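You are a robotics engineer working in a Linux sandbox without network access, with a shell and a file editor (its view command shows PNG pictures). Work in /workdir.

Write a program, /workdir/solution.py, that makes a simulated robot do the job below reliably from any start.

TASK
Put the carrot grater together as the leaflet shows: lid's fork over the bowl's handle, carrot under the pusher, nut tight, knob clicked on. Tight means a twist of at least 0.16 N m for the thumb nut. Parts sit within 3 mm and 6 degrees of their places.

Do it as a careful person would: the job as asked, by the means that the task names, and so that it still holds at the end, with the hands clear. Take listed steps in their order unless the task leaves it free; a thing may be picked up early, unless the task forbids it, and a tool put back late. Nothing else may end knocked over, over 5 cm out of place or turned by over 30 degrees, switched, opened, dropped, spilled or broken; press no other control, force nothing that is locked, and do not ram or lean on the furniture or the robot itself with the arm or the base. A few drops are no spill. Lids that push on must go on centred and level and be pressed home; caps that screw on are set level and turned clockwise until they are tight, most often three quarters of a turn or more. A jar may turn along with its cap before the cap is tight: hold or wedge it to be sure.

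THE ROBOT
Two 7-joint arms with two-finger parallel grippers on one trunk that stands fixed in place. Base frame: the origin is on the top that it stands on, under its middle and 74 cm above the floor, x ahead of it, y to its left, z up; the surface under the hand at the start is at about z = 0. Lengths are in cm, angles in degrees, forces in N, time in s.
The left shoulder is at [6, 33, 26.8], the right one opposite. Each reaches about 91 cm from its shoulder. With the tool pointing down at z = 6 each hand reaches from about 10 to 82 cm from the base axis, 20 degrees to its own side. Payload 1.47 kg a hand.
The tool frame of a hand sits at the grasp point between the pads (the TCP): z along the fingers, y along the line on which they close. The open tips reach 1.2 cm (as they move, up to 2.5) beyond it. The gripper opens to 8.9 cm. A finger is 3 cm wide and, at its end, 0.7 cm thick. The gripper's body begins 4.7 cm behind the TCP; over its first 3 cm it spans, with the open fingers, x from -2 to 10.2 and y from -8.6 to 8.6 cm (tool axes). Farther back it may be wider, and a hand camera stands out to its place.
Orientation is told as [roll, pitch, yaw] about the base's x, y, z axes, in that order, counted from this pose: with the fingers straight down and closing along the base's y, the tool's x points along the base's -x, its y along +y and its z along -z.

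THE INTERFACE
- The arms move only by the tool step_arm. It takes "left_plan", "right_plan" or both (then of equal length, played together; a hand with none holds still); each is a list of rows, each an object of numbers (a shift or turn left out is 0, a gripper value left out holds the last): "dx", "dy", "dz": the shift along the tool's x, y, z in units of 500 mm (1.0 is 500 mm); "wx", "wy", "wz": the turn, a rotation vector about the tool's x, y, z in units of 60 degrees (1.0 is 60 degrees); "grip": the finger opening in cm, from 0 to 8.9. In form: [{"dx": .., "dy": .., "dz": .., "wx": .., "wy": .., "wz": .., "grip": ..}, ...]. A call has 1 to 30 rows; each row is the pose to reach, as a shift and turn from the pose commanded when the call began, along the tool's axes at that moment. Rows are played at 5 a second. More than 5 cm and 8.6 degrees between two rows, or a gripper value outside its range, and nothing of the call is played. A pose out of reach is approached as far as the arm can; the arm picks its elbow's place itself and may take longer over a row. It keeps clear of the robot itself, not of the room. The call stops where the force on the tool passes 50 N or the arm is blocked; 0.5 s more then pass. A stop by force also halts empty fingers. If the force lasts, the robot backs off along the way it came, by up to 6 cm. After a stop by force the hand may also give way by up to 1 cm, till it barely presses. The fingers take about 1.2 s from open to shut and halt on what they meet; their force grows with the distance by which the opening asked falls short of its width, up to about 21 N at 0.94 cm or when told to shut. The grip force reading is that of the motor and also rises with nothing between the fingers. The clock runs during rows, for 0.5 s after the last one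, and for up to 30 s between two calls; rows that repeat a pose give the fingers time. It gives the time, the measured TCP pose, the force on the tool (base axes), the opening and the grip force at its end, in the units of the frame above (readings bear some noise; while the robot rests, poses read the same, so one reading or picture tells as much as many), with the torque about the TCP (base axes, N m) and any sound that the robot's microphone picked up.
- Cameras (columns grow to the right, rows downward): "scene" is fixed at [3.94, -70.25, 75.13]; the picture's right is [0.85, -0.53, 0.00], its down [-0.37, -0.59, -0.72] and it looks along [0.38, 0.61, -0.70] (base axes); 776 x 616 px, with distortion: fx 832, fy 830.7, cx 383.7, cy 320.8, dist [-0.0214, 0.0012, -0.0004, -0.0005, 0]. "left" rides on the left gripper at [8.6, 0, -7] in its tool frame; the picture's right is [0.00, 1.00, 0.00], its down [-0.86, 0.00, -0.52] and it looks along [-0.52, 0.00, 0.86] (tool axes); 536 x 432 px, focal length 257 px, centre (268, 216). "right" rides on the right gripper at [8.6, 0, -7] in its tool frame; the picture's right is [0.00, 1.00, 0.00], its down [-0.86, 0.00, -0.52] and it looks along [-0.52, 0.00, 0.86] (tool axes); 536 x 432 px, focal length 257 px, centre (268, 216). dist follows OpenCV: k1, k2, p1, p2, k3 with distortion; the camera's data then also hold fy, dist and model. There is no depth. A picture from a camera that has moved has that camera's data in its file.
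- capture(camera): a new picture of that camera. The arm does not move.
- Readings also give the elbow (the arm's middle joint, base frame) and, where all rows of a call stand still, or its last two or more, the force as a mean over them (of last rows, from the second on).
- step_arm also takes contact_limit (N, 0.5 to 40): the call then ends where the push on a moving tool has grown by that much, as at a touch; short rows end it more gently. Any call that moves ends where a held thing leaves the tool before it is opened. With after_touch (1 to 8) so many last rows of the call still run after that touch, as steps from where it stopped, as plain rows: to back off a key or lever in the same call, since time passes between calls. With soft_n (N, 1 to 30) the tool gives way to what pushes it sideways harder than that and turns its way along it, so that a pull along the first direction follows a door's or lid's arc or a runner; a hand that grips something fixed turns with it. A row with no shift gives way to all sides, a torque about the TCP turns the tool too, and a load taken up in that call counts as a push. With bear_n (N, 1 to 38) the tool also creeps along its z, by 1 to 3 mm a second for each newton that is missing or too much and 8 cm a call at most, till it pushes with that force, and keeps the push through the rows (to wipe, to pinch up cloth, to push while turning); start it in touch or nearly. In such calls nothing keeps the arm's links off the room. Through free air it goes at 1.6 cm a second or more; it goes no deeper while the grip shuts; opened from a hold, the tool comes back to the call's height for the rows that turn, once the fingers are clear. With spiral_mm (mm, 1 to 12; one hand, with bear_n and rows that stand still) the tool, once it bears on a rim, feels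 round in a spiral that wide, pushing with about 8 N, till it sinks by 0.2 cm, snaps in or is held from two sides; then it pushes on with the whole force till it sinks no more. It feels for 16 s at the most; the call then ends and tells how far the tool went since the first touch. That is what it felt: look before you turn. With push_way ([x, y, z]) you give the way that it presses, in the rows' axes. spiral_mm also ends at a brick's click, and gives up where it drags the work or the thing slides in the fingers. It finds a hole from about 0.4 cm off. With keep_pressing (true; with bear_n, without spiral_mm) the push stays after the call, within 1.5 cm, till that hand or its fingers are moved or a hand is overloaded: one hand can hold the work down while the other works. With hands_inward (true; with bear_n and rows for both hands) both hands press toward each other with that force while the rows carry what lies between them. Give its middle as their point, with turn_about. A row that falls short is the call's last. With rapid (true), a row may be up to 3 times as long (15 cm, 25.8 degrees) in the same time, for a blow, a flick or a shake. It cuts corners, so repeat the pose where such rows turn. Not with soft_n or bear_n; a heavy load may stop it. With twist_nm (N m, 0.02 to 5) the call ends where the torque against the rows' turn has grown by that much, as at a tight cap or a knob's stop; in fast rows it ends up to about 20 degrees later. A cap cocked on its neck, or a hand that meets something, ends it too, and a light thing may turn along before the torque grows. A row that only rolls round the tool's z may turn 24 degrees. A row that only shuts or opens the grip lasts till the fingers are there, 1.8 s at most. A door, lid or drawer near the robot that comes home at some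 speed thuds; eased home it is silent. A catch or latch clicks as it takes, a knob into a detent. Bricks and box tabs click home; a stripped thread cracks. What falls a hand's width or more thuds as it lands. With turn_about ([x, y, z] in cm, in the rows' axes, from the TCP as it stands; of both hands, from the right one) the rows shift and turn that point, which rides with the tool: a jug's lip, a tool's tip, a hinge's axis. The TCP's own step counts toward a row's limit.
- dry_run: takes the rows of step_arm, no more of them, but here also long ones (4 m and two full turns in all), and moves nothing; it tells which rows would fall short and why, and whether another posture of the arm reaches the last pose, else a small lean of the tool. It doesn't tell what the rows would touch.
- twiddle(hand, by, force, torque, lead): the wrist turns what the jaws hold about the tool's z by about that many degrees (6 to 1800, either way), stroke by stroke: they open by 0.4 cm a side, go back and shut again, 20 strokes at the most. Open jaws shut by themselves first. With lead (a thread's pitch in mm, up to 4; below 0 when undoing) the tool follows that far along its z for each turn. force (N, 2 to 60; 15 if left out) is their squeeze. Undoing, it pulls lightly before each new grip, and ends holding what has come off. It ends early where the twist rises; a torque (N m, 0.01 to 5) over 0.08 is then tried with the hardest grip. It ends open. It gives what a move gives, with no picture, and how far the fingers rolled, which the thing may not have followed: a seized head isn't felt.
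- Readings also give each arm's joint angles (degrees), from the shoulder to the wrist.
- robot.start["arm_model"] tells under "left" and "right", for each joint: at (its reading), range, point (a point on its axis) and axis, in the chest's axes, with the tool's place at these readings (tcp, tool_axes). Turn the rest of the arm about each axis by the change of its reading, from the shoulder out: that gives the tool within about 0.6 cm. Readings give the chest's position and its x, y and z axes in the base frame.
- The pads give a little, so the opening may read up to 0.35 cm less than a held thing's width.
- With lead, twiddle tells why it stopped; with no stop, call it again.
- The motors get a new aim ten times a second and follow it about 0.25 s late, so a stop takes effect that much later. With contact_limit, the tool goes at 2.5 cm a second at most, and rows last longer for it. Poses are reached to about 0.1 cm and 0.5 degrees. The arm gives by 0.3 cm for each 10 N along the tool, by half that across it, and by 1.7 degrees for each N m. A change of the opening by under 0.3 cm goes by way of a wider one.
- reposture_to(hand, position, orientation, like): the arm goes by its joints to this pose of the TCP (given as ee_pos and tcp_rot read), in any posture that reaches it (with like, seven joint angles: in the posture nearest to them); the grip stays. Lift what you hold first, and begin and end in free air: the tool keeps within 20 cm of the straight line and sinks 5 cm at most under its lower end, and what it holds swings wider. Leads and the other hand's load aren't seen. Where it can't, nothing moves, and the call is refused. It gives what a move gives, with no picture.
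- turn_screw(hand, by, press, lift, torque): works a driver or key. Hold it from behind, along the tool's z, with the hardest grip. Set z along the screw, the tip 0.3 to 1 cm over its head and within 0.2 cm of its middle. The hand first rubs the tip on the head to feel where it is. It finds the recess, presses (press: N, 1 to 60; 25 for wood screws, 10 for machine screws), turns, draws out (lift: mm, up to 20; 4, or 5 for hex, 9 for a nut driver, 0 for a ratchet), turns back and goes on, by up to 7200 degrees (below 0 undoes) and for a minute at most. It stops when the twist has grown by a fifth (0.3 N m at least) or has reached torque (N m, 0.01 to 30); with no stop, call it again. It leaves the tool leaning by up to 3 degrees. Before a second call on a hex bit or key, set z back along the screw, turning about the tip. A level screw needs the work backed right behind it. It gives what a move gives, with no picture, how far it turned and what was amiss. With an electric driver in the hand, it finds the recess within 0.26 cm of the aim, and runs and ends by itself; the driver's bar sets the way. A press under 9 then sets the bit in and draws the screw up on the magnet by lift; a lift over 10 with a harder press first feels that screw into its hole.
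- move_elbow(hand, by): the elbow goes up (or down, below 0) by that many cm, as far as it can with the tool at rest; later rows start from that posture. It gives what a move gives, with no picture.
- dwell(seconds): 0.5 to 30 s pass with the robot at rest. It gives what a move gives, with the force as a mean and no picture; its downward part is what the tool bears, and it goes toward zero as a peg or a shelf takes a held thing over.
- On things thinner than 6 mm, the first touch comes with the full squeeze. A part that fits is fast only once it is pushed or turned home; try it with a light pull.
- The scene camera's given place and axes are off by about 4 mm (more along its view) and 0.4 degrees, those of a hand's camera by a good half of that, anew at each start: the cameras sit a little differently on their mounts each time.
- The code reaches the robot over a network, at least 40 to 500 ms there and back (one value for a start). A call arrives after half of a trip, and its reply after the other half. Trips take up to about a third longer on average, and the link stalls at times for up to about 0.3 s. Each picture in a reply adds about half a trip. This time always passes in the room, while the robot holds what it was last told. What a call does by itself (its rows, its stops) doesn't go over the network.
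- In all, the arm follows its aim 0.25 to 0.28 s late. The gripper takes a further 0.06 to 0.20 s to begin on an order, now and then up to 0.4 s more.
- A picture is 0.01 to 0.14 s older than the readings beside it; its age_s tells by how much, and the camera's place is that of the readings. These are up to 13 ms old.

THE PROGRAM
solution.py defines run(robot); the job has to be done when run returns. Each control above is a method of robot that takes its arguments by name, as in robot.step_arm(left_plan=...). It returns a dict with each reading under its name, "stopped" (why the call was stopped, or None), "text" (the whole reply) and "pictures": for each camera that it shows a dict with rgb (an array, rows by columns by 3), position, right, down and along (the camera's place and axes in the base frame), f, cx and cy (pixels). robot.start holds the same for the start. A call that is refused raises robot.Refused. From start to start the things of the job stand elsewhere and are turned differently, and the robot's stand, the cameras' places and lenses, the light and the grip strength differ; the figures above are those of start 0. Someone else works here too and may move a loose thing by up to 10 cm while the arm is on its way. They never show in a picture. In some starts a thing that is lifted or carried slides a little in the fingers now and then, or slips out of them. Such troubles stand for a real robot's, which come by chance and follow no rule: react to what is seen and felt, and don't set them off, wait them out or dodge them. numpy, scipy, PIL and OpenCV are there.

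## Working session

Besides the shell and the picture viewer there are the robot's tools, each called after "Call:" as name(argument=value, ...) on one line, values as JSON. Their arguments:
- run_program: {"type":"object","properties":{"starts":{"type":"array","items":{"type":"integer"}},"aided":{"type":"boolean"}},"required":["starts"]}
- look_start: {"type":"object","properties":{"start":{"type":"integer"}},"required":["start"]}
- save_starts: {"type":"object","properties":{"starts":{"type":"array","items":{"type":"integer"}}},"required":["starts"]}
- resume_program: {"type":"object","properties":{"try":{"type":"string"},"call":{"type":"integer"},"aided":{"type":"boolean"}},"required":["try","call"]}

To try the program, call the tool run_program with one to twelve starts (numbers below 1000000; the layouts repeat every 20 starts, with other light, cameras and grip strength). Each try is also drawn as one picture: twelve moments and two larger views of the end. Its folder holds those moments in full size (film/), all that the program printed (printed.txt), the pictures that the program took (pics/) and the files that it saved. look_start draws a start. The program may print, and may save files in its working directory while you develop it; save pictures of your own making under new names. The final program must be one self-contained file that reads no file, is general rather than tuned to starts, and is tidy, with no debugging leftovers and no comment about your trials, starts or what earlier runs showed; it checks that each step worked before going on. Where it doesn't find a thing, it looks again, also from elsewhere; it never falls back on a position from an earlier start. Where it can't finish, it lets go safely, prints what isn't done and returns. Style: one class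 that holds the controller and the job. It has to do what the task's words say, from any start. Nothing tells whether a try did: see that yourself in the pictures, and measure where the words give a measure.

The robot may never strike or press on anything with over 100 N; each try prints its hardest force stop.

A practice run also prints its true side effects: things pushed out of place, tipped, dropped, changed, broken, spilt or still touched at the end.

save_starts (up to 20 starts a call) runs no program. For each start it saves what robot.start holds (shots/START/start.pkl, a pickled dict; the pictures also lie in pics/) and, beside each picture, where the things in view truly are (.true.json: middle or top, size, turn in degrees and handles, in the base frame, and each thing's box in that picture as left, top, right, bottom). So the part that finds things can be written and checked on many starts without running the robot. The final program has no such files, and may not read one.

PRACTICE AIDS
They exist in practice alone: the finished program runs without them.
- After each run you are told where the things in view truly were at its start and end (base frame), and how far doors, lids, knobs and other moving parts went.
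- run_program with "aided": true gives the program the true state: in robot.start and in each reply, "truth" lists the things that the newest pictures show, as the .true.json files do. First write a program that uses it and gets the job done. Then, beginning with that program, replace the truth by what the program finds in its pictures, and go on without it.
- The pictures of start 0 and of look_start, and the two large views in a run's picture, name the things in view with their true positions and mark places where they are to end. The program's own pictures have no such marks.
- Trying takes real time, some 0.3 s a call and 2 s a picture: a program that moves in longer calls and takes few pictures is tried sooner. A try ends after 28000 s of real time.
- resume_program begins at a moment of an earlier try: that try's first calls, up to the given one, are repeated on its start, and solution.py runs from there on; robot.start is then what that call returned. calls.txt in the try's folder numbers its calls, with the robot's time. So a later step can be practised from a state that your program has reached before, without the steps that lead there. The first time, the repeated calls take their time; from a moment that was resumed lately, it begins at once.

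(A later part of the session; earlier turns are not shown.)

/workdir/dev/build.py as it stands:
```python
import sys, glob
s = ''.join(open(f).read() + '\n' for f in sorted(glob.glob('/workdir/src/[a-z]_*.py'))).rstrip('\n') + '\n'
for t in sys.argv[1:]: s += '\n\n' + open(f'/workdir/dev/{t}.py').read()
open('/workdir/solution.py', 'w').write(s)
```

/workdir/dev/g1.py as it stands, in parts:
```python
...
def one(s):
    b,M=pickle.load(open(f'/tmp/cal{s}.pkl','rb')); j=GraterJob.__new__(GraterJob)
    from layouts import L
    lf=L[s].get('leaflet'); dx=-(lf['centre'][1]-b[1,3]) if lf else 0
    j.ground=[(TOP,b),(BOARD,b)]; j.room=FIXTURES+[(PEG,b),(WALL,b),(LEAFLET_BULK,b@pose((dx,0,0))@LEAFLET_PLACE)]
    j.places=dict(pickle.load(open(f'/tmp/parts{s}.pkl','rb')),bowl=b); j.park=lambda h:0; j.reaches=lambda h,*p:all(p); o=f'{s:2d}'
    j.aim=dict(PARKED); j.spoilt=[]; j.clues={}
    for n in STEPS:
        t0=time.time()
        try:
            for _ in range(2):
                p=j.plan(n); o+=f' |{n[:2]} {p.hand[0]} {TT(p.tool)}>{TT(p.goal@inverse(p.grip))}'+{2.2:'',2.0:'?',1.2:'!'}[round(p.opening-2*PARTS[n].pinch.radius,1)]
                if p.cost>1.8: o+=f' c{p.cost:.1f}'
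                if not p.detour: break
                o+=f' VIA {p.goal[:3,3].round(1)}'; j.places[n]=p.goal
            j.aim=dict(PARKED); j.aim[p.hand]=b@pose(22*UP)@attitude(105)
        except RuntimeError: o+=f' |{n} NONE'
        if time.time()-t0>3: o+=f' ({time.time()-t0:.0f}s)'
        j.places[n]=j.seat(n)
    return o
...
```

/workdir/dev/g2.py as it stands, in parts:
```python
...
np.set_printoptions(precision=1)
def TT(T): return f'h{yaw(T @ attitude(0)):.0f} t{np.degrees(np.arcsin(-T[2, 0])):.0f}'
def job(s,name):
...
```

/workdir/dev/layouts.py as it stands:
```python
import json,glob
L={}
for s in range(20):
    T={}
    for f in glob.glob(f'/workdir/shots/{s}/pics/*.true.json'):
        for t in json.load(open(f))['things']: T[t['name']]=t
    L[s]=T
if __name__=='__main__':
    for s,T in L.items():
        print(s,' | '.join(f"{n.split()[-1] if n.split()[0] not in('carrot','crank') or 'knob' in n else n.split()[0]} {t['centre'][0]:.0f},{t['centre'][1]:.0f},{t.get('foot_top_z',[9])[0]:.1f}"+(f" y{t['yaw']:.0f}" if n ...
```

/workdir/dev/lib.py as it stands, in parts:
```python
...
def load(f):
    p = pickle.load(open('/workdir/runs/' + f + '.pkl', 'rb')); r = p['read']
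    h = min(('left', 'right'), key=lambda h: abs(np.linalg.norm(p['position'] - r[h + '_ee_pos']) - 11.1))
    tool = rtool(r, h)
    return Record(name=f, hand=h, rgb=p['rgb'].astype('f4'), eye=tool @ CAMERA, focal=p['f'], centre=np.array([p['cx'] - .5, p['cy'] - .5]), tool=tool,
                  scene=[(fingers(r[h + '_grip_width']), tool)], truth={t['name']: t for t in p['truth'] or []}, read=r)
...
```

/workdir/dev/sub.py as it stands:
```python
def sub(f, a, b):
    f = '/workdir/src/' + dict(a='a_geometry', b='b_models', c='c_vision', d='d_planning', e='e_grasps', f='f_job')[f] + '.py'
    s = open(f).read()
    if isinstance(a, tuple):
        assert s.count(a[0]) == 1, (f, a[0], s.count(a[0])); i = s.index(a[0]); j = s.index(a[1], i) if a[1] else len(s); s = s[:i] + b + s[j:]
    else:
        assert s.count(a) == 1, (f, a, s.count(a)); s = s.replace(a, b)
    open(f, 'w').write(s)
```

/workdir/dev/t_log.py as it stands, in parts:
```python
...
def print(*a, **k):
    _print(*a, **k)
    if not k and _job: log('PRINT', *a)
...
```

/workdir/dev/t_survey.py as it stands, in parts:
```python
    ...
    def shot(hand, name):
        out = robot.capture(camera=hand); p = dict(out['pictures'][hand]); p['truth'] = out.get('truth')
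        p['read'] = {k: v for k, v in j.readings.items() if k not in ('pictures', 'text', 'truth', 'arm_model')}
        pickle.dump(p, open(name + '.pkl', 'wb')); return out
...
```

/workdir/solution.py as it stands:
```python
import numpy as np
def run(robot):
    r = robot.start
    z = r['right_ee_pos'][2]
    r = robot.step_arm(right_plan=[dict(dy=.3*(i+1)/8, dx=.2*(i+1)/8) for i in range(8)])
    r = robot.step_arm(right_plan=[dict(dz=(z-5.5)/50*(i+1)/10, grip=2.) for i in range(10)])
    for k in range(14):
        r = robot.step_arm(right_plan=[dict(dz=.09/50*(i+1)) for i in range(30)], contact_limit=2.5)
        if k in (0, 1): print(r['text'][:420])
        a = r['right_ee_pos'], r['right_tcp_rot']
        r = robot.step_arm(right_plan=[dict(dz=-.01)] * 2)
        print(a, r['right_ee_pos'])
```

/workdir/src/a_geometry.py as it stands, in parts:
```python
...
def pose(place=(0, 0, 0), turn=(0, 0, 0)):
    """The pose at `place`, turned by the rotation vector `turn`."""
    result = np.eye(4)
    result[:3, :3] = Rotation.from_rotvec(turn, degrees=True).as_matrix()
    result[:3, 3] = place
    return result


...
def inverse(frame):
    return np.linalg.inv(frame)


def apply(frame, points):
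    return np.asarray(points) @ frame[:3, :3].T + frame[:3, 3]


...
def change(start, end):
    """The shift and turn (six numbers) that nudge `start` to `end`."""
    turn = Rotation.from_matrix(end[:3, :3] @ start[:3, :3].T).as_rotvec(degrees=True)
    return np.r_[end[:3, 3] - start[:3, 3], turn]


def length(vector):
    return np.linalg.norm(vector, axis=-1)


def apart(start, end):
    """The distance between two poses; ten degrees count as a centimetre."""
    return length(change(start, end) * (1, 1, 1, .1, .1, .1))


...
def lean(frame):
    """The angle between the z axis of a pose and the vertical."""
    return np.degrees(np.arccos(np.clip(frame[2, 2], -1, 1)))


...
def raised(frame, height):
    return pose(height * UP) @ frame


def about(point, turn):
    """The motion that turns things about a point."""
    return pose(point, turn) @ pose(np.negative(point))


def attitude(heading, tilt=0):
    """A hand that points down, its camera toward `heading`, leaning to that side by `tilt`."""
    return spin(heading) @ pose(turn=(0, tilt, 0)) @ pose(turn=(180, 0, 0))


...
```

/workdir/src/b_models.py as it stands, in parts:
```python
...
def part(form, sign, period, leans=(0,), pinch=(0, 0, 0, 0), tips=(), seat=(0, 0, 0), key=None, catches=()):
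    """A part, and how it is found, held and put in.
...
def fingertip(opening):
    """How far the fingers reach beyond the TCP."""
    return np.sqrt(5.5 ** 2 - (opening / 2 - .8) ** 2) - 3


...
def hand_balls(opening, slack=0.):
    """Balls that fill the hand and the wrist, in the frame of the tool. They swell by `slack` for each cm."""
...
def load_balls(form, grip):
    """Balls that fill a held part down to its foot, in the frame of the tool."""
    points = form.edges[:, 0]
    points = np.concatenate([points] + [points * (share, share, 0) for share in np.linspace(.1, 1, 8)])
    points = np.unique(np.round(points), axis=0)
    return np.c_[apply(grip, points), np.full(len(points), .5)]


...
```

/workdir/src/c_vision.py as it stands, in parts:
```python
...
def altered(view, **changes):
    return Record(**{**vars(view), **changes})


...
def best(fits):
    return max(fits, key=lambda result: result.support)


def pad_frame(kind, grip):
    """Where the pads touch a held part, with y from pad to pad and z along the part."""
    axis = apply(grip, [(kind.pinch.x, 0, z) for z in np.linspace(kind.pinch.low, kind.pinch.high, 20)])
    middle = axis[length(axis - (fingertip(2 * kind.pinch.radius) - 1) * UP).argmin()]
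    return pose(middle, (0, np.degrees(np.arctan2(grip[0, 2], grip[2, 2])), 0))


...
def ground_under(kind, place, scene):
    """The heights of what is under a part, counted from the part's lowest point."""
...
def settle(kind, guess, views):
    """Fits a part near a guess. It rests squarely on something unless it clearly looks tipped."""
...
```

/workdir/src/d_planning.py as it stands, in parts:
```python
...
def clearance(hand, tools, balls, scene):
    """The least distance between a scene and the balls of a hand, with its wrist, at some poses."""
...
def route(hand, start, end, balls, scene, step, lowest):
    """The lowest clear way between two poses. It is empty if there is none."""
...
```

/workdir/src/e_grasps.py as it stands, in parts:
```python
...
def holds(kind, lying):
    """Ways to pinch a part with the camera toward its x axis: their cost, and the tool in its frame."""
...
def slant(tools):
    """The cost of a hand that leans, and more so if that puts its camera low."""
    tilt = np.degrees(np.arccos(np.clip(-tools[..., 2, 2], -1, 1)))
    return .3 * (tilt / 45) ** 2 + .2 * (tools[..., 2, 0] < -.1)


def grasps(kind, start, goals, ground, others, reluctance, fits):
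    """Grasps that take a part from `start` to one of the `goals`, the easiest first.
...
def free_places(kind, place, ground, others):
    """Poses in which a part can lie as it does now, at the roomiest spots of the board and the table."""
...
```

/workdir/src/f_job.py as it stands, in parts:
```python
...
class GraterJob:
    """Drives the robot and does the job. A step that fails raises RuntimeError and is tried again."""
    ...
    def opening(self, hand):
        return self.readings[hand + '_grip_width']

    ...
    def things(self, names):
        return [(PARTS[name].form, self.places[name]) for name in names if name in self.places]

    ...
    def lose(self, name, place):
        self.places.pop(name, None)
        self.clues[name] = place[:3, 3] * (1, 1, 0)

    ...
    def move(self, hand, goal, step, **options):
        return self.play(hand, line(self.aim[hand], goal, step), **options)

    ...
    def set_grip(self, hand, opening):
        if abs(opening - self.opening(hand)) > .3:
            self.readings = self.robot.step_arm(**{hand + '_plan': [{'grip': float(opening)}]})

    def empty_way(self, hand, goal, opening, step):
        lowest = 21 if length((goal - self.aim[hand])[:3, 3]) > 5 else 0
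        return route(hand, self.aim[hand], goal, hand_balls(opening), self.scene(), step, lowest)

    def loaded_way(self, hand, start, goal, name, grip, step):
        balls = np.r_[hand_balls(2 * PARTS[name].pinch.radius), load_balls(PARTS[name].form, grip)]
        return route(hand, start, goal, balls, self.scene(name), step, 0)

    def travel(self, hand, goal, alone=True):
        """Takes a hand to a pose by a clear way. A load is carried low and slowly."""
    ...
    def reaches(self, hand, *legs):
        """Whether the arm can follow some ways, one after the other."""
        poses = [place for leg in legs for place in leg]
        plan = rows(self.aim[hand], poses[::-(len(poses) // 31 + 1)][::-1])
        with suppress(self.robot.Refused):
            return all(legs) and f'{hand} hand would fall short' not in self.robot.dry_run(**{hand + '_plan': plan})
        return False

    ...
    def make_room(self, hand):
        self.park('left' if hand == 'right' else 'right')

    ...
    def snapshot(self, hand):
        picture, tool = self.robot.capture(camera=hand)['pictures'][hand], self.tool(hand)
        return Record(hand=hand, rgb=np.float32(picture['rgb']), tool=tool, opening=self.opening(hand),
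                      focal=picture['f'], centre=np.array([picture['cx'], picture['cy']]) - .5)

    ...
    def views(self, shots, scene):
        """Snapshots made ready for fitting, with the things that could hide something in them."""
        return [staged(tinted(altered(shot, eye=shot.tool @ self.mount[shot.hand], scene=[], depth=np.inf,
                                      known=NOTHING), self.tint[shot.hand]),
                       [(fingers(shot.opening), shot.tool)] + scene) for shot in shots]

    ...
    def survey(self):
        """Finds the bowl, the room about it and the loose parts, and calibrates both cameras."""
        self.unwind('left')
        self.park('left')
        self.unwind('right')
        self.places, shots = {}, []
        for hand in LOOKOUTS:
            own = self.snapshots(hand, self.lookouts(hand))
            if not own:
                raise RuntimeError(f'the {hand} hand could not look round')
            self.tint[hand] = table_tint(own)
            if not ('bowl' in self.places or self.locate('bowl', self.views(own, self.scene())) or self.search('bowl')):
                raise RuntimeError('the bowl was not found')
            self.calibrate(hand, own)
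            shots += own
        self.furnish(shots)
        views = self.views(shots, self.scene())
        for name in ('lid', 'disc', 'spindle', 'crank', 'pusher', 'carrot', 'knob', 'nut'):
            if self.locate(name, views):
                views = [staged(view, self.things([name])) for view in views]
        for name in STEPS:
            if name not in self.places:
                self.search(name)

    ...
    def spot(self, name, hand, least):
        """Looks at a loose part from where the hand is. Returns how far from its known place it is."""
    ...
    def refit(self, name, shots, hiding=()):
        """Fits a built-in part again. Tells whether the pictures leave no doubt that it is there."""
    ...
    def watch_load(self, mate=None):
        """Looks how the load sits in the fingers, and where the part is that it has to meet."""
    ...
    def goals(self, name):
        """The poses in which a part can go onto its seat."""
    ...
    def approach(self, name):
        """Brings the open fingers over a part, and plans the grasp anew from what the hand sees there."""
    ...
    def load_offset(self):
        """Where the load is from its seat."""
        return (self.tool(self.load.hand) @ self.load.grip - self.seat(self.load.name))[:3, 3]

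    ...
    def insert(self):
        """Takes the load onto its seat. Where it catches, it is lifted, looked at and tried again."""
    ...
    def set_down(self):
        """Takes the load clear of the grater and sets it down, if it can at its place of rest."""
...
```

```bash
cd /workdir; sed -i 's/np.arcsin(-T\[2, 0\])/np.arctan2(-T[2, 0],-T[2,2])/' dev/g2.py; export OMP_NUM_THREADS=1 OPENBLAS_NUM_THREADS=1; python3 dev/g2.py 19:spindle | sed -E 's/np.float64//g; s/([0-9]\.[0-9]{2})[0-9]+/\1/g' | grep -v "^r"; python3 -c "
import sys; sys.path.insert(0,'dev')
from layouts import L
for k,v in L[19].items(): print(k,v)"; ls shots/19/pics 2>/dev/null | head -3
```

```text
== 19:spindle [57.1 24.3  2.2] axis [ 1.  -0.  -0.1] yaw -3 bowl [39.2 -7.   0.9]
l 0.13 h-0 t-90 h-3 t8 ground 0.3 others -3.7 strain 0.9 goal (1.29, 'h-105 t-90', (1.34))
l 0.13 h0 t90 h177 t-8 ground 0.3 others -2.6 strain inf goal None
l 0.16 h-0 t-110 h-3 t-12 ground 0.2 others -2.9 strain 0.2 goal None
l 0.16 h0 t110 h177 t12 ground 0.2 others -2.2 strain inf goal None
l 0.18 h-0 t-70 h-3 t28 ground 0.1 others -6.9 strain inf goal (1.12, 'h-120 t-70', (3.07))
l 0.18 h0 t70 h177 t-28 ground 0.1 others -6.9 strain inf goal (0.00, 'h150 t70', (1.96))
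l 0.18 h-0 t-125 h-3 t-27 ground 0.1 others -2.0 strain 1.6 goal None
l 0.18 h0 t125 h177 t27 ground 0.1 others -2.0 strain inf goal None
l 0.20 h-0 t-140 h-3 t-42 ground 0.3 others -1.9 strain inf goal None
l 0.26 h-0 t-55 h-3 t43 ground 0.2 others -5.6 strain inf goal (0.85, 'h-120 t-55', (4.55))
l 0.26 h-0 t-35 h-3 t63 ground 0.3 others -5.2 strain inf goal (0.30, 'h-15 t-35', (4.68))
l 0.26 h0 t35 h177 t-63 ground 0.3 others -5.2 strain inf goal (0.02, 'h75 t35', (4.68))
l 0.26 h0 t55 h177 t-43 ground 0.2 others -5.6 strain inf goal (0.00, 'h150 t55', (3.82))
l 0.35 h-0 t-45 h-3 t53 ground 0.2 others -5.5 strain inf goal (0.58, 'h-90 t-45', 5.0)
l 0.35 h0 t45 h177 t-53 ground 0.2 others -5.2 strain inf goal (0.01, 'h165 t45', 5.0)
drive spindle {'name': 'drive spindle', 'centre': [64.7, 24.0, 1.3], 'size': [3.6, 3.6, 15.4], 'yaw': 48.0, 'tilt': 98, 'foot_top_z': [-1.8, 4.3], 'box': [224, 221, 248, 290]}
grating disc {'name': 'grating disc', 'centre': [38.9, -38.7, 1.7], 'size': [13.9, 13.9, 1.5], 'yaw': 104.0, 'tilt': 8, 'foot_top_z': [-0.2, 3.5]}
grater lid {'name': 'grater lid', 'centre': [35.8, 12.2, 3.7], 'size': [17.8, 16.4, 5.4], 'yaw': -91.0, 'tilt': 0, 'foot_top_z': [1.0, 6.4], 'box': [11, 0, 192, 136]}
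carrot piece {'name': 'carrot piece', 'centre': [21.6, -35.4, 2.9], 'size': [2.8, 2.8, 3.8], 'yaw': 20.0, 'tilt': 0, 'foot_top_z': [1.0, 4.8]}
food pusher {'name': 'food pusher', 'centre': [45.8, 27.9, 1.7], 'size': [3.8, 3.8, 4.4], 'yaw': -143.0, 'tilt': 82, 'foot_top_z': [-0.8, 4.2], 'box': [239, 133, 278, 165]}
crank arm {'name': 'crank arm', 'centre': [27.4, -12.8, 2.3], 'size': [7.9, 2.4, 2.6], 'yaw': -93.0, 'tilt': 0, 'foot_top_z': [1.0, 3.6]}
thumb nut {'name': 'thumb nut', 'centre': [23.1, -10.9, 1.7], 'size': [2.6, 2.6, 1.4], 'yaw': 87.0, 'tilt': 0, 'foot_top_z': [1.0, 2.4]}
crank knob {'name': 'crank knob', 'centre': [19.5, -17.0, 1.5], 'size': [2.4, 2.4, 3.0], 'yaw': -88.0, 'tilt': 0, 'foot_top_z': [0.0, 3.0]}
grater bowl {'name': 'grater bowl', 'centre': [39.2, -8.4, 4.3], 'size': [18.8, 16.1, 6.6], 'yaw': -90.0, 'tilt': 0, 'foot_top_z': [1.0, 7.6], 'box': [0, 58, 29, 158]}
grater board {'name': 'grater board', 'centre': [37.2, -7.0, 1.9], 'size': [62.0, 32.0, 3.8], 'yaw': -90.0, 'tilt': 0, 'foot_top_z': [0.0, 3.8], 'box': [0, 0, 233, 198]}
leaflet {'name': 'leaflet', 'centre': [64.3, -1.6, 13.3], 'size': [42.0, 19.3, 26.5], 'yaw': -90.0, 'tilt': 0, 'foot_top_z': [0.0, 26.5], 'box': [0, 205, 216, 429]}
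000_left.json
000_left.png
000_left.true.json
```

Call:
look_start(start=19)

```text
time: 0.0
left_ee_pos: [44.72, 29.22, 27.05]
left_tcp_rot: [0.0, 0.0, 0.1]
left_wrist_force: [-0.1, -1.1, -0.4]
left_torque: [0.0, -0.03, -0.03]
left_grip_width: 8.88
left_gripper_force: 0.0
left_joint angles: [74.0, -34.4, -55.4, 125.7, -28.5, 77.2, -149.2]
left_elbow: [6.19, 47.83, 52.76]
right_ee_pos: [44.46, -12.81, 26.41]
right_tcp_rot: [0.0, 0.0, 0.0]
right_wrist_force: [0.4, 0.2, -0.4]
right_torque: [-0.02, 0.01, 0.03]
right_grip_width: 8.89
right_gripper_force: 0.1
right_joint angles: [47.0, -8.4, -18.2, 119.6, -2.8, 68.4, -150.0]
right_elbow: [7.52, -33.5, 56.5]
chest position: [0.01, 0.01, 26.79]
chest axes: [[1.0, 0.0004, 0.0], [-0.0004, 1.0, 0.0], [0.0, 0.0, 1.0]]
pictures: runs/032_start19/pics/000_scene.png, runs/032_start19/pics/000_right.png, runs/032_start19/pics/000_left.png
```

```bash
cd /workdir; python3 -c "
import cv2,numpy as np
a=cv2.imread('runs/032_start19/pics/000_scene.png'); b=cv2.imread('runs/032_start19/pics/000_left.png')
b=cv2.resize(b,None,fx=616/432,fy=616/432); cv2.imwrite('/tmp/m.png',np.hstack([a,b]))"
```

```text
(no output)
```

View /tmp/m.png

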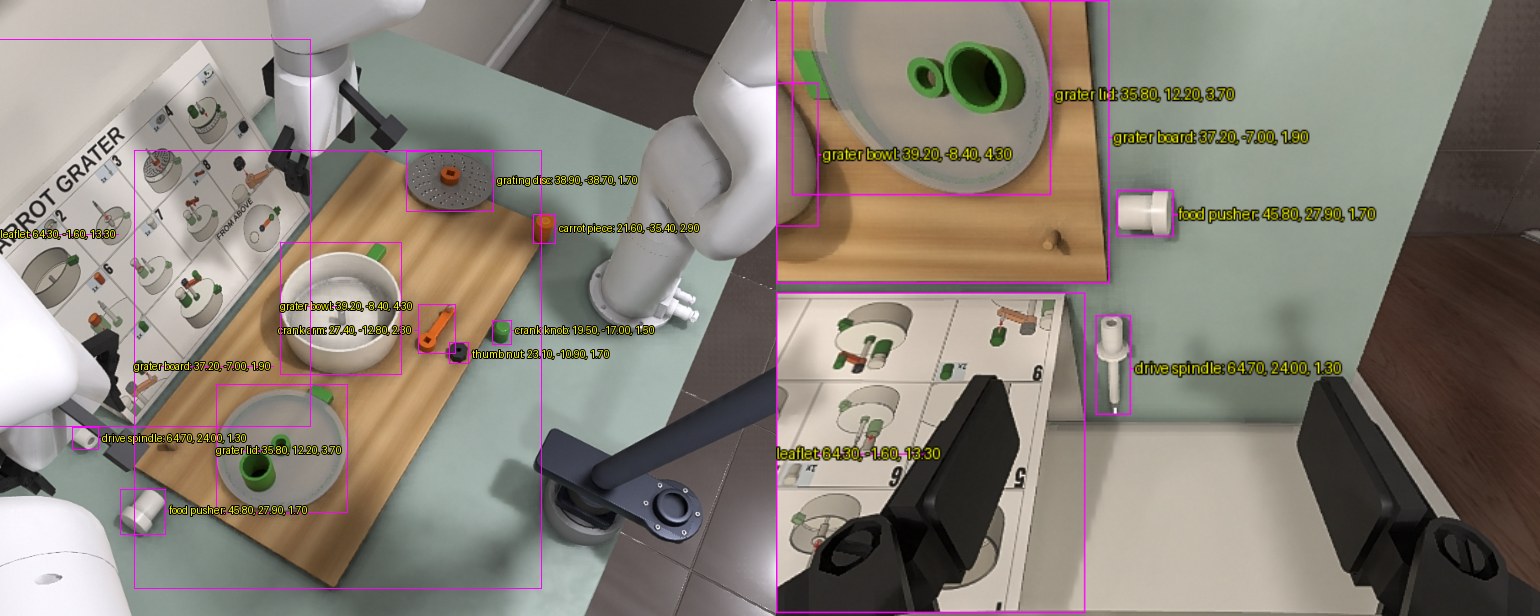

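```bash
cd /workdir; export OMP_NUM_THREADS=1 OPENBLAS_NUM_THREADS=1; python3 dev/g2.py 12:crank | sed -E 's/np.float64//g; s/([0-9]\.[0-9]{2})[0-9]+/\1/g' | head -30; python3 -c "
import sys; sys.path.insert(0,'dev')
from layouts import L
for s in (12,8,6,5):
  print(s,[(k.split()[1][:3],v['centre'],v['yaw']) for k,v in L[s].items() if v['centre'][0]<30 and v['centre'][1]<-10])"
```

```text
== 12:crank [ 10.9 -20.9  -0.1] axis [0. 0. 1.] yaw -45 bowl [39.2 -2.   0.9]
l 0.36 h0 t-0 h-45 t0 ground 0.3 others 0.3 strain 2.7 goal (0.08, 'h-90 t-0', (1.24))
l 0.36 h0 t-0 h-15 t0 ground -0.1 others 0.2 strain 2.7 goal (0.07, 'h-60 t-0', (0.79))
l 0.36 h0 t-0 h15 t0 ground -0.8 others 0.6 strain 2.9 goal (0.08, 'h-30 t-0', (0.70))
l 0.36 h0 t-0 h135 t-0 ground 0.3 others 0.3 strain 3.4 goal (0.76, 'h90 t-0', (1.24))
l 0.36 h0 t-0 h165 t-0 ground -0.1 others 0.2 strain 2.9 goal (inf, 'h120 t-0', (0.79))
l 0.36 h0 t-0 h-165 t-0 ground -0.8 others 0.6 strain 2.7 goal (inf, 'h150 t-0', (0.70))
l 0.47 h-0 t-15 h-15 t-15 ground -0.1 others 0.1 strain 2.8 goal (0.00, 'h-60 t-15', (0.80))
l 0.47 h-0 t-15 h165 t-15 ground 0.0 others 0.6 strain 3.3 goal (inf, 'h120 t-15', (0.80))
l 0.47 h-0 t-15 h-165 t-15 ground -0.7 others 0.8 strain 2.8 goal (inf, 'h150 t-15', (0.80))
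l 0.47 h0 t15 h-15 t15 ground 0.0 others 1.0 strain 2.8 goal (0.33, 'h-60 t15', (0.80))
l 0.47 h0 t15 h15 t15 ground -0.7 others 2.6 strain 2.6 goal (0.33, 'h-30 t15', (0.80))
l 0.47 h0 t15 h45 t15 ground -0.6 others 2.2 strain 2.7 goal (0.25, 'h-0 t15', (0.99))
r 0.47 h0 t15 h45 t15 ground -0.6 others 0.2 strain 0.7 goal (0.15, 'h-0 t15', (0.99))
l 0.47 h0 t15 h75 t15 ground -0.4 others 1.5 strain 3.4 goal (0.16, 'h30 t15', (0.80))
r 0.47 h0 t15 h75 t15 ground -0.4 others 0.6 strain 0.7 goal (0.20, 'h30 t15', (0.80))
l 0.47 h0 t15 h165 t15 ground -0.1 others 0.2 strain 2.7 goal (inf, 'h120 t15', (0.80))
l 0.50 h-0 t-50 h-165 t-50 ground -0.5 others 3.7 strain 3.3 goal (inf, 'h150 t-50', (0.74))
l 0.50 h-0 t-50 h-135 t-50 ground -0.7 others 4.4 strain 3.3 goal (1.92, 'h180 t-50', (0.93))
l 0.50 h-0 t-30 h165 t-30 ground 0.2 others 1.5 strain 3.7 goal (inf, 'h120 t-30', (0.75))
r 0.50 h-0 t-30 h165 t-30 ground 0.2 others 1.1 strain 2.1 goal (0.38, 'h120 t-30', (0.75))
l 0.50 h-0 t-30 h-165 t-30 ground -0.5 others 1.6 strain 3.0 goal (inf, 'h150 t-30', (0.75))
l 0.50 h-0 t-30 h-135 t-30 ground -0.5 others 0.4 strain 2.8 goal (1.45, 'h180 t-30', (0.96))
l 0.50 h0 t30 h15 t30 ground -0.5 others 2.8 strain 2.6 goal (0.69, 'h-30 t30', (0.75))
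r 0.50 h0 t30 h15 t30 ground -0.5 others 2.8 strain 0.1 goal (0.14, 'h-30 t30', (0.75))
l 0.50 h0 t30 h45 t30 ground -0.5 others 4.2 strain 2.4 goal (0.49, 'h-0 t30', (0.96))
r 0.50 h0 t30 h45 t30 ground -0.5 others 4.2 strain 0.0 goal (0.35, 'h-0 t30', (0.96))
r 0.50 h0 t30 h75 t30 ground -0.2 others 4.7 strain 0.0 goal (0.51, 'h30 t30', (0.75))
l 0.50 h0 t50 h15 t50 ground -2.4 others 1.0 strain 2.5 goal (1.42, 'h-30 t50', (0.74))
r 0.50 h0 t50 h15 t50 ground -2.4 others 1.0 strain 0.0 goal (0.27, 'h-30 t50', (0.74))
12 [('arm', [12.9, -22.8, 1.3], -45.0), ('nut', [28.3, -19.9, 1.7], -91.0), ('kno', [24.1, -25.0, 2.5], -129.0)]
8 [('arm', [13.0, -24.7, 1.3], 100.0), ('kno', [23.5, -13.1, 2.5], 1.0)]
6 [('pie', [24.4, -35.1, 2.9], -162.0), ('arm', [11.7, -21.9, 1.3], -149.0)]
5 [('pie', [28.6, -52.3, 1.9], 65.0), ('arm', [14.4, -25.1, 1.3], -47.0), ('nut', [27.4, -20.6, 1.7], -11.0), ('kno', [18.3, -41.6, 1.5], 110.0)]
```

```bash
cd /workdir; cat > /tmp/e.py <<'EOF'
import sys; sys.path.insert(0,'/workdir/dev')
from sub import sub
sub('b', ('def part(', 'LOBES = '), '''def part(form, sign, period, leans=(0,), pinches=(), seat=(0, 0, 0), key=None, catches=()):
    """A part, and how it is found, held and put in.

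    sign: a round patch (colour, place, radius) that gives it away in a picture.
    period: it looks the same every so many degrees; 0 if it is round.
    leans: the angles at which it can rest.
    pinches: where it can be held. It is put in by the first.
    key: the part and the period that it has to be lined up with.
    catches: the heights over the seat where it can catch, and the part that it must meet there.
    """
    return Record(form=form, sign=sign, period=period, leans=leans, pinches=pinches, seat=pose(seat), key=key,
                  catches=catches)


def waist(width, low, high, tips, x=0.):
    """An upright cylinder for the pads, which may end at one of the heights `tips`."""
    return Record(width=width, low=low, high=high, tips=tips, x=x)


''')
sub('b', "pinch=(0, .58, 5.6, 12.8), tips=(9.2, 7.5),\n        seat", "\n        pinches=(waist(1.16, 5.6, 12.8, (9.2, 7.5)), waist(2.24, 0, 3.75, (.3, -.7))),\n        seat")
sub('b', "leans=(0, 97.7), \n", "leans=(0, 97.7),\n")
sub('b', "pinch=(0, 1.5, .31, 1.52), tips=(.5,),", "pinches=(waist(3, .31, 1.52, (.5,)),),")
sub('b', "pinch=(CHUTE_X, 1.87, 1.61, 5.45), tips=(1.95,),", "pinches=(waist(3.74, 1.61, 5.45, (1.95,), CHUTE_X),),")
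sub('b', "pinch=(0, 1.39, 0, 3.8), tips=(2.2, 1.5),", "pinches=(waist(2.78, 0, 3.8, (2.2, 1.5)),),")
sub('b', "pinch=(0, 1.9, 3.18, 4.35), tips=(2.6, 2.2),", "pinches=(waist(3.8, 3.18, 4.35, (2.6, 2.2)),),")
sub('b', "period=360, pinch=(0, 1.19, 0, 1.49), tips=(.25,),", "period=360,\n        pinches=(waist(2.38, 0, 1.49, (.25,)), waist(.67, 1.085, 2.57, (1.3,), PIN_X)),")
sub('b', "pinch=(0, 1.24, 0, 1.4), tips=(.25,),", "pinches=(waist(2.48, 0, 1.4, (.25,)),),")
sub('b', "pinch=(0, 1.17, 1.2, 2.7), tips=(.8, .4),", "pinches=(waist(2.34, 1.2, 2.7, (.8, .4)),),")
sub('c', ('def pad_frame(', '# ---------------------------------------------------------------- finding'), '''def pad_frame(pinch, grip):
    """Where the pads touch a held part, with y from pad to pad and z along the part."""
    axis = apply(grip, [(pinch.x, 0, z) for z in np.linspace(pinch.low, pinch.high, 20)])
    middle = axis[length(axis - (fingertip(pinch.width) - 1) * UP).argmin()]
    return pose(middle, (0, np.degrees(np.arctan2(grip[0, 2], grip[2, 2])), 0))


def squeezed(pinch, grip):
    """A grip as the pads leave it: they centre the part and set it straight between them."""
    pads = pad_frame(pinch, grip)
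    straighten = about(pads[:3, 3], np.degrees(np.cross(grip[:3, 2], pads[:3, 2])))
    return pose((0, -pads[1, 3], 0)) @ straighten @ grip


def fit_held(form, pinch, grip, views):
    """Fits a held part, which may have slid along the pads or swung about them."""
    pads, down = pad_frame(pinch, grip), CAMERA[:3, 1]
    firm = fit(form, grip, views, (.02, .02, .02, .3, .3, .3), pads=pads)
    slides = [pose(), pose(.6 * down), pose(-.6 * down)] + [about(pads[:3, 3], (0, turn, 0)) for turn in (-8, 8)]
    loose = best(fit(form, slide @ grip, views, (.4, .03, .4, .7, 6, 4), 14, slide @ pads) for slide in slides)
    return loose if loose.support > 1.08 * firm.support else firm


''')
sub('e', ('def holds(', 'def slant('), '''def holds(pinch, lying):
    """Ways to hold a part with the camera toward its x axis: their cost, and the tool in its frame."""
    end, axis = fingertip(pinch.width), np.arange(pinch.low, pinch.high, .05)[:, None] * UP
    tilts = (35, 45, 55, 70, 90, 110, 125, 140) if lying else (0, 15, 30, 40, 50)
    for tilt, tip in product(np.unique(np.outer(tilts, (-1, 1))), pinch.tips):
        for past in (.8, .4, 0, -.4) if lying else (min(abs(tilt) / 40, .75),):
            middle = (-past * np.sign(tilt), 0, tip + 1.5 * abs(np.sin(np.radians(tilt))))
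            hold = pose(middle) @ attitude(0, tilt) @ pose(-end * UP)
            across, _, along = apply(inverse(hold), axis).T
            contact = .05 * ((abs(across) < 1.5) & (along < end - .1) & (along > end - 3.5)).sum()
            if contact > .5:
                yield .4 / contact + .02 * pinch.tips.index(tip), hold


def tip_height(pinch, grip):
    """The height of the fingers' lowest corner over the foot of a held part."""
    end = fingertip(pinch.width)
    return apply(inverse(grip), [(-1.5, 0, end), (1.5, 0, end)])[:, 2].min()


''')
sub('e', 'def grasps(kind, start,', 'def grasps(form, pinch, start,')
sub('e', "    lying, width = lean(start) > 45, 2 * kind.pinch.radius\n    costs, options, done = [], [], set()\n    for cost, hold in holds(kind, lying):", "    lying, costs, options, done = lean(start) > 45, [], [], set()\n    for cost, hold in holds(pinch, lying):")
sub('e', "pose((kind.pinch.x, 0, 0)", "pose((pinch.x, 0, 0)")
sub('e', "[(kind.form, start)]\n    hover = max(apply(start, kind.form.edges", "[(form, start)]\n    hover = max(apply(start, form.edges")
sub('e', "hand_balls(width + spare, care.slack)", "hand_balls(pinch.width + spare, care.slack)")
sub('e', ('            yield Record(hand=hand', 'def free_places'), '''            yield Record(hand=hand, pinch=pinch, opening=pinch.width + CARE[level].spare, grip=inverse(grasp),
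                         tool=start @ grasp, hover=raised(start @ grasp, hover), goal=goals[goal],
                         cost=costs[option, level, goal])


''')
sub('a', 'from itertools import', 'from heapq import merge\nfrom itertools import')
sub('f', "< 2 * load.kind.pinch.radius - .55", "< load.pinch.width - .55")
sub('f', ('    def loaded_way(', '    def travel('), '''    def loaded_way(self, load, start, goal, step):
        balls = np.r_[hand_balls(load.pinch.width), load_balls(load.kind.form, load.grip)]
        return route(load.hand, start, goal, balls, self.scene(load.name), step, 0)

''')
sub('f', "self.loaded_way(hand, self.aim[hand], goal, self.load.name, self.load.grip, 1)", "self.loaded_way(self.load, self.aim[hand], goal, 1)")
sub('f', ('    def spot(', '    def refit('), '''    def spot(self, name, hand, least):
        """Looks at a loose part from where the hand is. It is lost unless the fit scores at `least` so much."""
        result = settle(PARTS[name], self.places[name], self.views([self.snapshot(hand)], self.scene(name)))
        if result.score < least:
            self.lose(name, self.places[name])
            raise RuntimeError(f'the {name} is not where it was')
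        self.places[name] = result.pose

''')
sub('f', "fit_held(load.kind, load.grip,", "fit_held(load.kind.form, load.pinch, load.grip,")
sub('f', "tip_height(PARTS[name], grip)", "tip_height(PARTS[name].pinches[0], grip)")
sub('f', ('    def options(', '    def approach('), '''    def options(self, name, start, pinch, rests=()):
        """Grasps that take a part from `start` to its seat, or else to one of some `rests`."""
        def reluctance(hand, tool):
            repeats = sum(old.hand == hand and apart(old.tool, tool) < 3 for old in self.spoilt)
            return apart(self.aim[hand], tool) / 150 + .5 * repeats

        def stops(grip, goal):
            if rests:
                return [raised(goal, height) @ inverse(grip) for height in (4, 0)]
            return self.stops(name, grip, goal)

        def fits(hand, balls, grip, goal):
            return clearance(hand, stops(grip, goal), balls, scene) > .1

        kind, scene = PARTS[name], self.scene(name)
        for grasp in grasps(kind.form, pinch, start, rests or self.goals(name), self.ground,
                            scene[len(self.ground):], reluctance, fits):
            yield altered(grasp, name=name, kind=kind, stops=stops(grasp.grip, grasp.goal), detour=bool(rests))

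    def detours(self, name):
        """Grasps that take a part to a free place, from where it is easy to put in."""
        kind, start, others = PARTS[name], self.places[name], self.scene(name)[len(self.ground):]
        for places in islice(free_places(kind, start, self.ground, others), 3):
            onward = [(grasp.cost, place) for place in places
                      for grasp in islice(self.options(name, place, kind.pinches[0]), 1)]
            rests = [place for cost, place in onward if cost < min(cost for cost, _ in onward) + .3]
            options = [self.options(name, start, pinch, rests) for pinch in kind.pinches if rests]
            yield from islice(merge(*options, key=lambda grasp: grasp.cost), 8)

    def plan(self, name):
        """Chooses the easiest grasp that takes a part to its seat, if need be by a detour."""
        first, later = tee(islice(self.options(name, self.places[name], PARTS[name].pinches[0]), 25))
        for grasp in chain(takewhile(lambda grasp: grasp.cost < 3, first), self.detours(name), later):
            hand, stops = grasp.hand, grasp.stops
            self.make_room(hand)
            if self.reaches(hand, self.empty_way(hand, grasp.hover, grasp.opening, 30), [grasp.tool],
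                            self.loaded_way(grasp, grasp.hover, stops[0], 30), stops[-2:]):
                self.grasp = grasp
                return grasp
        self.lose(name, self.places[name])
        raise RuntimeError(f'no grasp takes the {name} to its place')

''')
sub('a', 'product, takewhile', 'product, takewhile, tee')
sub('f', ('        kind, grasp = PARTS[name], self.approach(name)', '    # ------------------------------------------------------------ putting'), '''        grasp = self.approach(name)
        hand, pinch = grasp.hand, grasp.pinch
        try:
            if not self.move(hand, grasp.tool, .45, contact_limit=5):
                raise RuntimeError(f'the fingers met something on the way to the {name}')
            self.spot(name, hand, .55)
            grip = inverse(self.tool(hand)) @ self.places[name]
            if length((pad_frame(pinch, grip) - pad_frame(pinch, grasp.grip))[:3, 3]) > .55:
                raise RuntimeError(f'the {name} is not well between the fingers')
            self.set_grip(hand, 0)
            if abs(self.opening(hand) - pinch.width) > .4:
                raise RuntimeError(f'the fingers did not close on the {name}')
        except RuntimeError:
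            self.set_grip(hand, grasp.opening)
            self.move(hand, grasp.hover, 1.5)
            raise
        del self.places[name]
        back = grasp.stops[-1] if grasp.detour else grasp.tool
        self.load = altered(grasp, grip=squeezed(pinch, grip), back=back, rest=back @ grip, clicked=False)
        self.move(hand, grasp.hover, .6)
        self.watch_load()

''')
sub('f', "yaw(self.grasp.goal @ inverse(self.grasp.grip) @ load.grip)", "yaw(load.stops[0] @ load.grip)")
sub('f', "hand_balls(self.grasp.opening), self.scene()) < 0:\n            tool = self.grasp.stops[-1] if self.grasp.detour else self.grasp.tool", "hand_balls(load.opening), self.scene()) < 0:\n            tool = load.back")
sub('f', "            if self.grasp.detour:\n                self.set_down()", "            if self.load.detour:\n                self.set_down()")
sub('f', "            if self.grasp.detour:\n                raise", "            if self.load.detour:\n                raise")
EOF
python3 /tmp/e.py; sed -i 's/p.opening-2\*PARTS\[n\].pinch.radius/p.opening-p.pinch.width/; s/VIA {/VIA{p.pinch.width} {/' dev/g1.py; export OMP_NUM_THREADS=1 OPENBLAS_NUM_THREADS=1; time python3 dev/g1.py 19 12 0 3
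```

```text
19 |sp l h-3 t-27>h-123 t-27? c3.8 VIA2.24 [ 50.1 -14.6   3.2] |sp r h57 t-43>h-180 t55 c2.2 (27s) |di r h59 t33>h135 t40 (4s) |li l h-76 t-15>h-75 t-15? |ca r h-53 t30>h-60 t30 |pu l h92 t38>h-90 t-45 |cr l h-123 t30>h-120 t30? c2.0 |nu r h26 t0>h45 t-0 |kn r h0 t15>h-30 t15
12 |sp l h-10 t0>h-45 t-0? |di r h-37 t43>h-60 t40 (3s) |li l h7 t15>h45 t15? |ca l h-46 t-15>h-75 t-15 |pu l h-32 t0>h-45 t0 |cr r h-30 t40>h-90 t40 VIA0.67 [25.7 17.6  0.9] |cr l h-90 t0>h-75 t0 (17s) |nu r h14 t-0>h45 t0 |kn r h22 t15>h105 t15
 0 |sp l h10 t0>h-45 t-0? |di r h-58 t40>h165 t40 (3s) |li l h-111 t30>h75 t30? |ca r h-3 t37>h-33 t37 VIA2.78 [ 38.6 -22.    2.2] |ca l h-33 t-18>h75 t70 (18s) |pu l h-31 t0>h-30 t0 |cr l h40 t0>h-105 t-0 |nu l h-53 t-0>h-45 t0 |kn r h-4 t15>h-45 t15
 3 |sp l h-14 t0>h-45 t-0? |di r h-80 t40>h-60 t40 (3s) |li l h27 t15>h45 t15? |ca r h1 t37>h-149 t37? VIA2.78 [26.4 14.   2.2] |ca l h31 t43>h-105 t-45? c1.9 (15s) |pu l h-1 t-0>h-45 t-0 |cr r h7 t30>h-60 t30 |nu r h17 t-0>h45 t-0 |kn r h-14 t15>h105 t15
real	1m5.838s
user	1m54.932s
sys	0m0.791s
```

```bash
cd /workdir; cat > /tmp/e.py <<'EOF'
import sys; sys.path.insert(0,'/workdir/dev')
from sub import sub
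sub('e', ('def free_places(', None), '''def free_places(kind, place, ground, others):
    """For each of the roomiest spots on the board and the table, the poses in which a part can lie there."""
    def crowding(spot):
        return length(spot - (38, 0, 0)) / 10 - gap(spot[None], np.array([kind.form.radius + 5]), others)

    middle = apply(place, kind.form.middle)
    for spot in sorted(np.array(list(product(range(22, 56, 3), range(-21, 22, 3), middle[2:]))), key=crowding):
        places = []
        for turn in range(0, 360, 30):
            turned = pose(spot, (0, 0, turn)) @ pose(-middle) @ place
            heights, balls = ground_under(kind, turned, ground), load_balls(kind.form, turned)
            if np.ptp(heights) < .5 and gap(balls[:, :3], balls[:, 3], others) > 2:
                places.append(raised(turned, heights.max()))
        if places:
            yield places
''')
sub('b', '''def load_balls(form, grip):
    """Balls that fill a held part down to its foot, in the frame of the tool."""''', '''def load_balls(form, place):
    """Balls that fill a part down to its foot."""''')
sub('b', "np.c_[apply(grip, points),", "np.c_[apply(place, points),")
EOF
python3 /tmp/e.py; cat > dev/t_log.py <<'EOF'
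import pickle, time, functools, traceback
np.set_printoptions(precision=2, suppress=True, linewidth=200)
LOG = open('log.txt', 'w', buffering=1)
NAMES = {'bowl': 'grater bowl', 'spindle': 'drive spindle', 'disc': 'grating disc', 'lid': 'grater lid', 'carrot': 'carrot piece', 'pusher': 'food pusher', 'crank': 'crank arm', 'nut': 'thumb nut', 'knob': 'crank knob'}
_job = None; _depth = 0; _n = 0; _t0 = time.time(); STATS = {}; _cur = None
def P(T): return f'{T[:3, 3]} y{yaw(T):.1f} l{lean(T):.1f}'
def TT(T): return f'{T[:3, 3]} h{yaw(T @ attitude(0)):.0f} t{np.degrees(np.arctan2(-T[2, 0], -T[2, 2])):.0f}'
def log(*a): _print(f"{_job.readings['time']:6.1f}" + ' ' * _depth, *a, file=LOG)
_print = print
def print(*a, **k):
    _print(f"{_job.readings['time']:.0f}s", *a, **k); log('PRINT', *a)
def show(x):
    if isinstance(x, np.ndarray) and x.shape == (4, 4): return TT(x) if x[2, 2] < -.3 else P(x)
    if isinstance(x, (list, tuple)): return f'<{len(x)}>'
    if isinstance(x, Record):
        if hasattr(x, 'support'): return f'fit({P(x.pose)} s{x.support:.2f} e{x.expected:.0f}' + (f' sc{x.score:.2f})' if hasattr(x, 'score') else ')')
        if hasattr(x, 'hover'): return f'plan({x.hand} {TT(x.tool)} -> {TT(x.stops[-1])} spare {x.opening - x.pinch.width:.1f} cost {x.cost:.1f}{" DETOUR" * x.detour})'
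        return 'rec'
    return f'{x:.2f}' if isinstance(x, float) else str(x)
def wrap(name, enter=False, extra=None, quiet=None):
    f = getattr(GraterJob, name, None) or globals()[name]
    @functools.wraps(f)
    def g(*a, **k):
        global _depth, _cur
        if name == 'install': _cur = a[1]
        args = ' '.join(show(x) for x in a if not isinstance(x, GraterJob))
        if enter: log('>', name, args)
        _depth += 1
        try: r = f(*a, **k)
        finally: _depth -= 1
        if not (quiet and quiet(r, *a, **k)) and (not enter or r is not None or extra): log(name, '' if enter else args, '=', show(r), extra(r, *a, **k) if extra else '')
        return r
    if hasattr(GraterJob, name): setattr(GraterJob, name, g)
    else: globals()[name] = g
_last = []
_fit = fit
def fit(*a, **k):
    r = _fit(*a, **k); _last.append(r); del _last[:-12]; return r
_best = best
def best(fits):
    r = _best(fits); _last.append(r); return r
for n in 'survey install pick insert search tighten look_over find_grater set_down press_home cage screw let_go point_crank withdraw'.split():
    if hasattr(GraterJob, n): wrap(n, True)
for n in 'plan locate sits swing_crank'.split(): wrap(n)
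wrap('settle', quiet=lambda *a: _cur is None)
for n in 'refit height_over_seat'.split(): wrap(n, extra=lambda *a: show(_last[-1]))
wrap('reaches', quiet=lambda r, *a: r, extra=lambda r, j, h, *legs: [len(l) for l in legs])
wrap('travel', extra=lambda r, j, h, *a, **k: f"J {np.round(j.readings[h + '_joint angles']).astype(int)} elbow z {j.readings[h + '_elbow'][2]}", quiet=lambda r, j, h, *a, **k: j.readings[h + '_elbow'][2] > 48)
wrap('calibrate', extra=lambda r, j, h, s: f"{change(CAMERA, j.mount[h])} {P(j.places['bowl'])}")
wrap('set_grip', extra=lambda r, j, h, o: f"{j.opening(h)} F {j.readings[h + '_gripper_force']}", quiet=lambda r, j, h, o: o > 0)
def pe(r, j, h, poses, **k):
    R = j.readings; t = [l for l in R['text'].split('\n') if l.startswith('heard')]
    if j.load and 'contact_limit' in k and not r: STATS[j.load.name] = STATS.get(j.load.name, 0) + 1
    return f"{k or ''} at {TT(j.tool(h))} off {change(j.tool(h), poses[-1])[:3]} F {R[h + '_wrist_force']} T {R[h + '_torque']} g {j.opening(h)} {(R['stopped'] or '')[:90]} {t or ''}" + (f' H {j.load_offset()}' if j.load else '')
wrap('play', extra=pe, quiet=lambda r, j, h, poses, **k: r and k.get('contact_limit', 9) > 4 and 'heard' not in j.readings['text'] and not (j.opening(h) < 2.7 and not j.load and abs(j.readings[h + '_torque'][2]) > .06))
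wrap('fit_held', extra=lambda r, f, p, g, v: f'moved {change(g, r.pose)}')
_snap = GraterJob.snapshot
def snap(j, hand):
    global _n
    out = {}; cap = j.robot.capture
    class R:
        def __getattr__(s, k): return getattr(robot0, k)
        def capture(s, **k): out.update(cap(**k)); return out
    robot0 = j.robot; j.robot = R()
    try: shot = _snap(j, hand)
    finally: j.robot = robot0
    _n += 1
    d = dict(vars(shot), rgb=np.uint8(shot.rgb), mount=dict(j.mount), tint=dict(j.tint), places=dict(j.places), built=list(j.built), truth=out.get('truth'),
             ground=[p for _, p in j.ground], room=[p for _, p in j.room], load=j.load and (j.load.name, j.load.grip))
    pickle.dump(d, open(f's{_n:03d}.pkl', 'wb'))
    log(f'#{_n}', hand, TT(shot.tool), *[f"TRUE {t['centre']} y{t['yaw']} t{t['tilt']}" for t in out.get('truth') or [] if t['name'] == NAMES.get(_cur)])
    return shot
GraterJob.snapshot = snap
def run(robot):
    global _job
    _job = GraterJob(robot)
    try: _job.run()
    except Exception: log(traceback.format_exc()); _print(traceback.format_exc()[-600:])
    _print('touches', STATS, 'real', round(time.time() - _t0))
EOF
python3 dev/build.py t_log; python3 -m pyflakes solution.py 2>/dev/null || python3 -m py_compile solution.py; sed -n '/def let_go/,/def crank_error/p' src/f_job.py
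```

```text
    def let_go(self):
        """Leaves the load where it is. One that belongs to the crank is first swung over the handle."""
        load, self.load = self.load, None
        self.places[load.name] = self.tool(load.hand) @ load.grip
        if load.name in ('crank', 'knob') and length((self.places[load.name] - self.seat(load.name))[:3, 3]) < .6:
            self.swing_crank(load.hand, [load.name])
        self.rise(load.hand)

    def set_down(self):
        """Takes the load clear of the grater and sets it down, if it can at its place of rest."""
        load, offset = self.load, self.load_offset()
        if length(offset[:2]) < 1.5:
            self.lift(load.hand, max(load.kind.catches[0][0] + 1.5 - offset[2], 0))
        tool = load.rest @ inverse(load.grip)
        if clearance(load.hand, tool, hand_balls(load.opening), self.scene()) < 0:
            tool = load.back
        with suppress(RuntimeError):
            self.travel(load.hand, raised(tool, 4))
        if self.load:
            depth = -ground_under(load.kind, self.aim[load.hand] @ load.grip, self.ground).max()
            self.play(load.hand, [raised(self.aim[load.hand], height - depth) for height in descent(depth, -1.2, [0])],
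                      contact_limit=2.5)
            self.let_go()

    def install(self, name):
        """Puts a part in its place, after setting right what an earlier attempt has left."""
        if self.load:
            self.set_down()
        if not (self.touched and self.sits(name)):
            self.pick(name)
            if self.load.detour:
                self.set_down()
                self.pick(name)
            if self.load.detour:
                raise RuntimeError(f'the {name} is still hard to reach')
            self.insert()
            if name == 'knob':
                self.press_home()
            self.let_go()
            if not self.sits(name):
                raise RuntimeError(f'the {name} does not sit in its place')
        self.built.append(name)

    # ------------------------------------------------------------ the crank and the nut

    def crank_error(self):
```

```bash
cd /workdir; cat > /tmp/e.py <<'EOF'
import sys; sys.path.insert(0,'/workdir/dev')
from sub import sub
sub('f', "self.things(set(self.built) - {name}) + list(hiding))", "self.things(set(self.places) - {name}) + list(hiding))")
EOF
python3 /tmp/e.py; python3 dev/build.py t_log; python3 -m py_compile solution.py; python3 - <<'EOF'
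import ast,builtins
src=open('/workdir/solution.py').read(); t=ast.parse(src)
defined=set(dir(builtins))
for n in ast.walk(t):
    if isinstance(n,(ast.FunctionDef,ast.ClassDef)): defined.add(n.name)
    elif isinstance(n,ast.arg): defined.add(n.arg)
    elif isinstance(n,ast.Name) and isinstance(n.ctx,ast.Store): defined.add(n.id)
    elif isinstance(n,ast.alias): defined.add(n.asname or n.name)
    elif isinstance(n,ast.ExceptHandler) and n.name: defined.add(n.name)
print({n.id for n in ast.walk(t) if isinstance(n,ast.Name) and n.id not in defined})
attrs={n.attr for n in ast.walk(t) if isinstance(n,ast.Attribute) and isinstance(n.value,ast.Name) and n.value.id=='self' and isinstance(n.ctx,ast.Load)}
st={n.attr for n in ast.walk(t) if isinstance(n,ast.Attribute) and isinstance(n.ctx,ast.Store)}
print(attrs-st-defined)
EOF
grep -n "pinch\.radius\|kind\.pinch\b\|kind\.tips\|\.doubt" solution.py
```

```text
set()
set()
```

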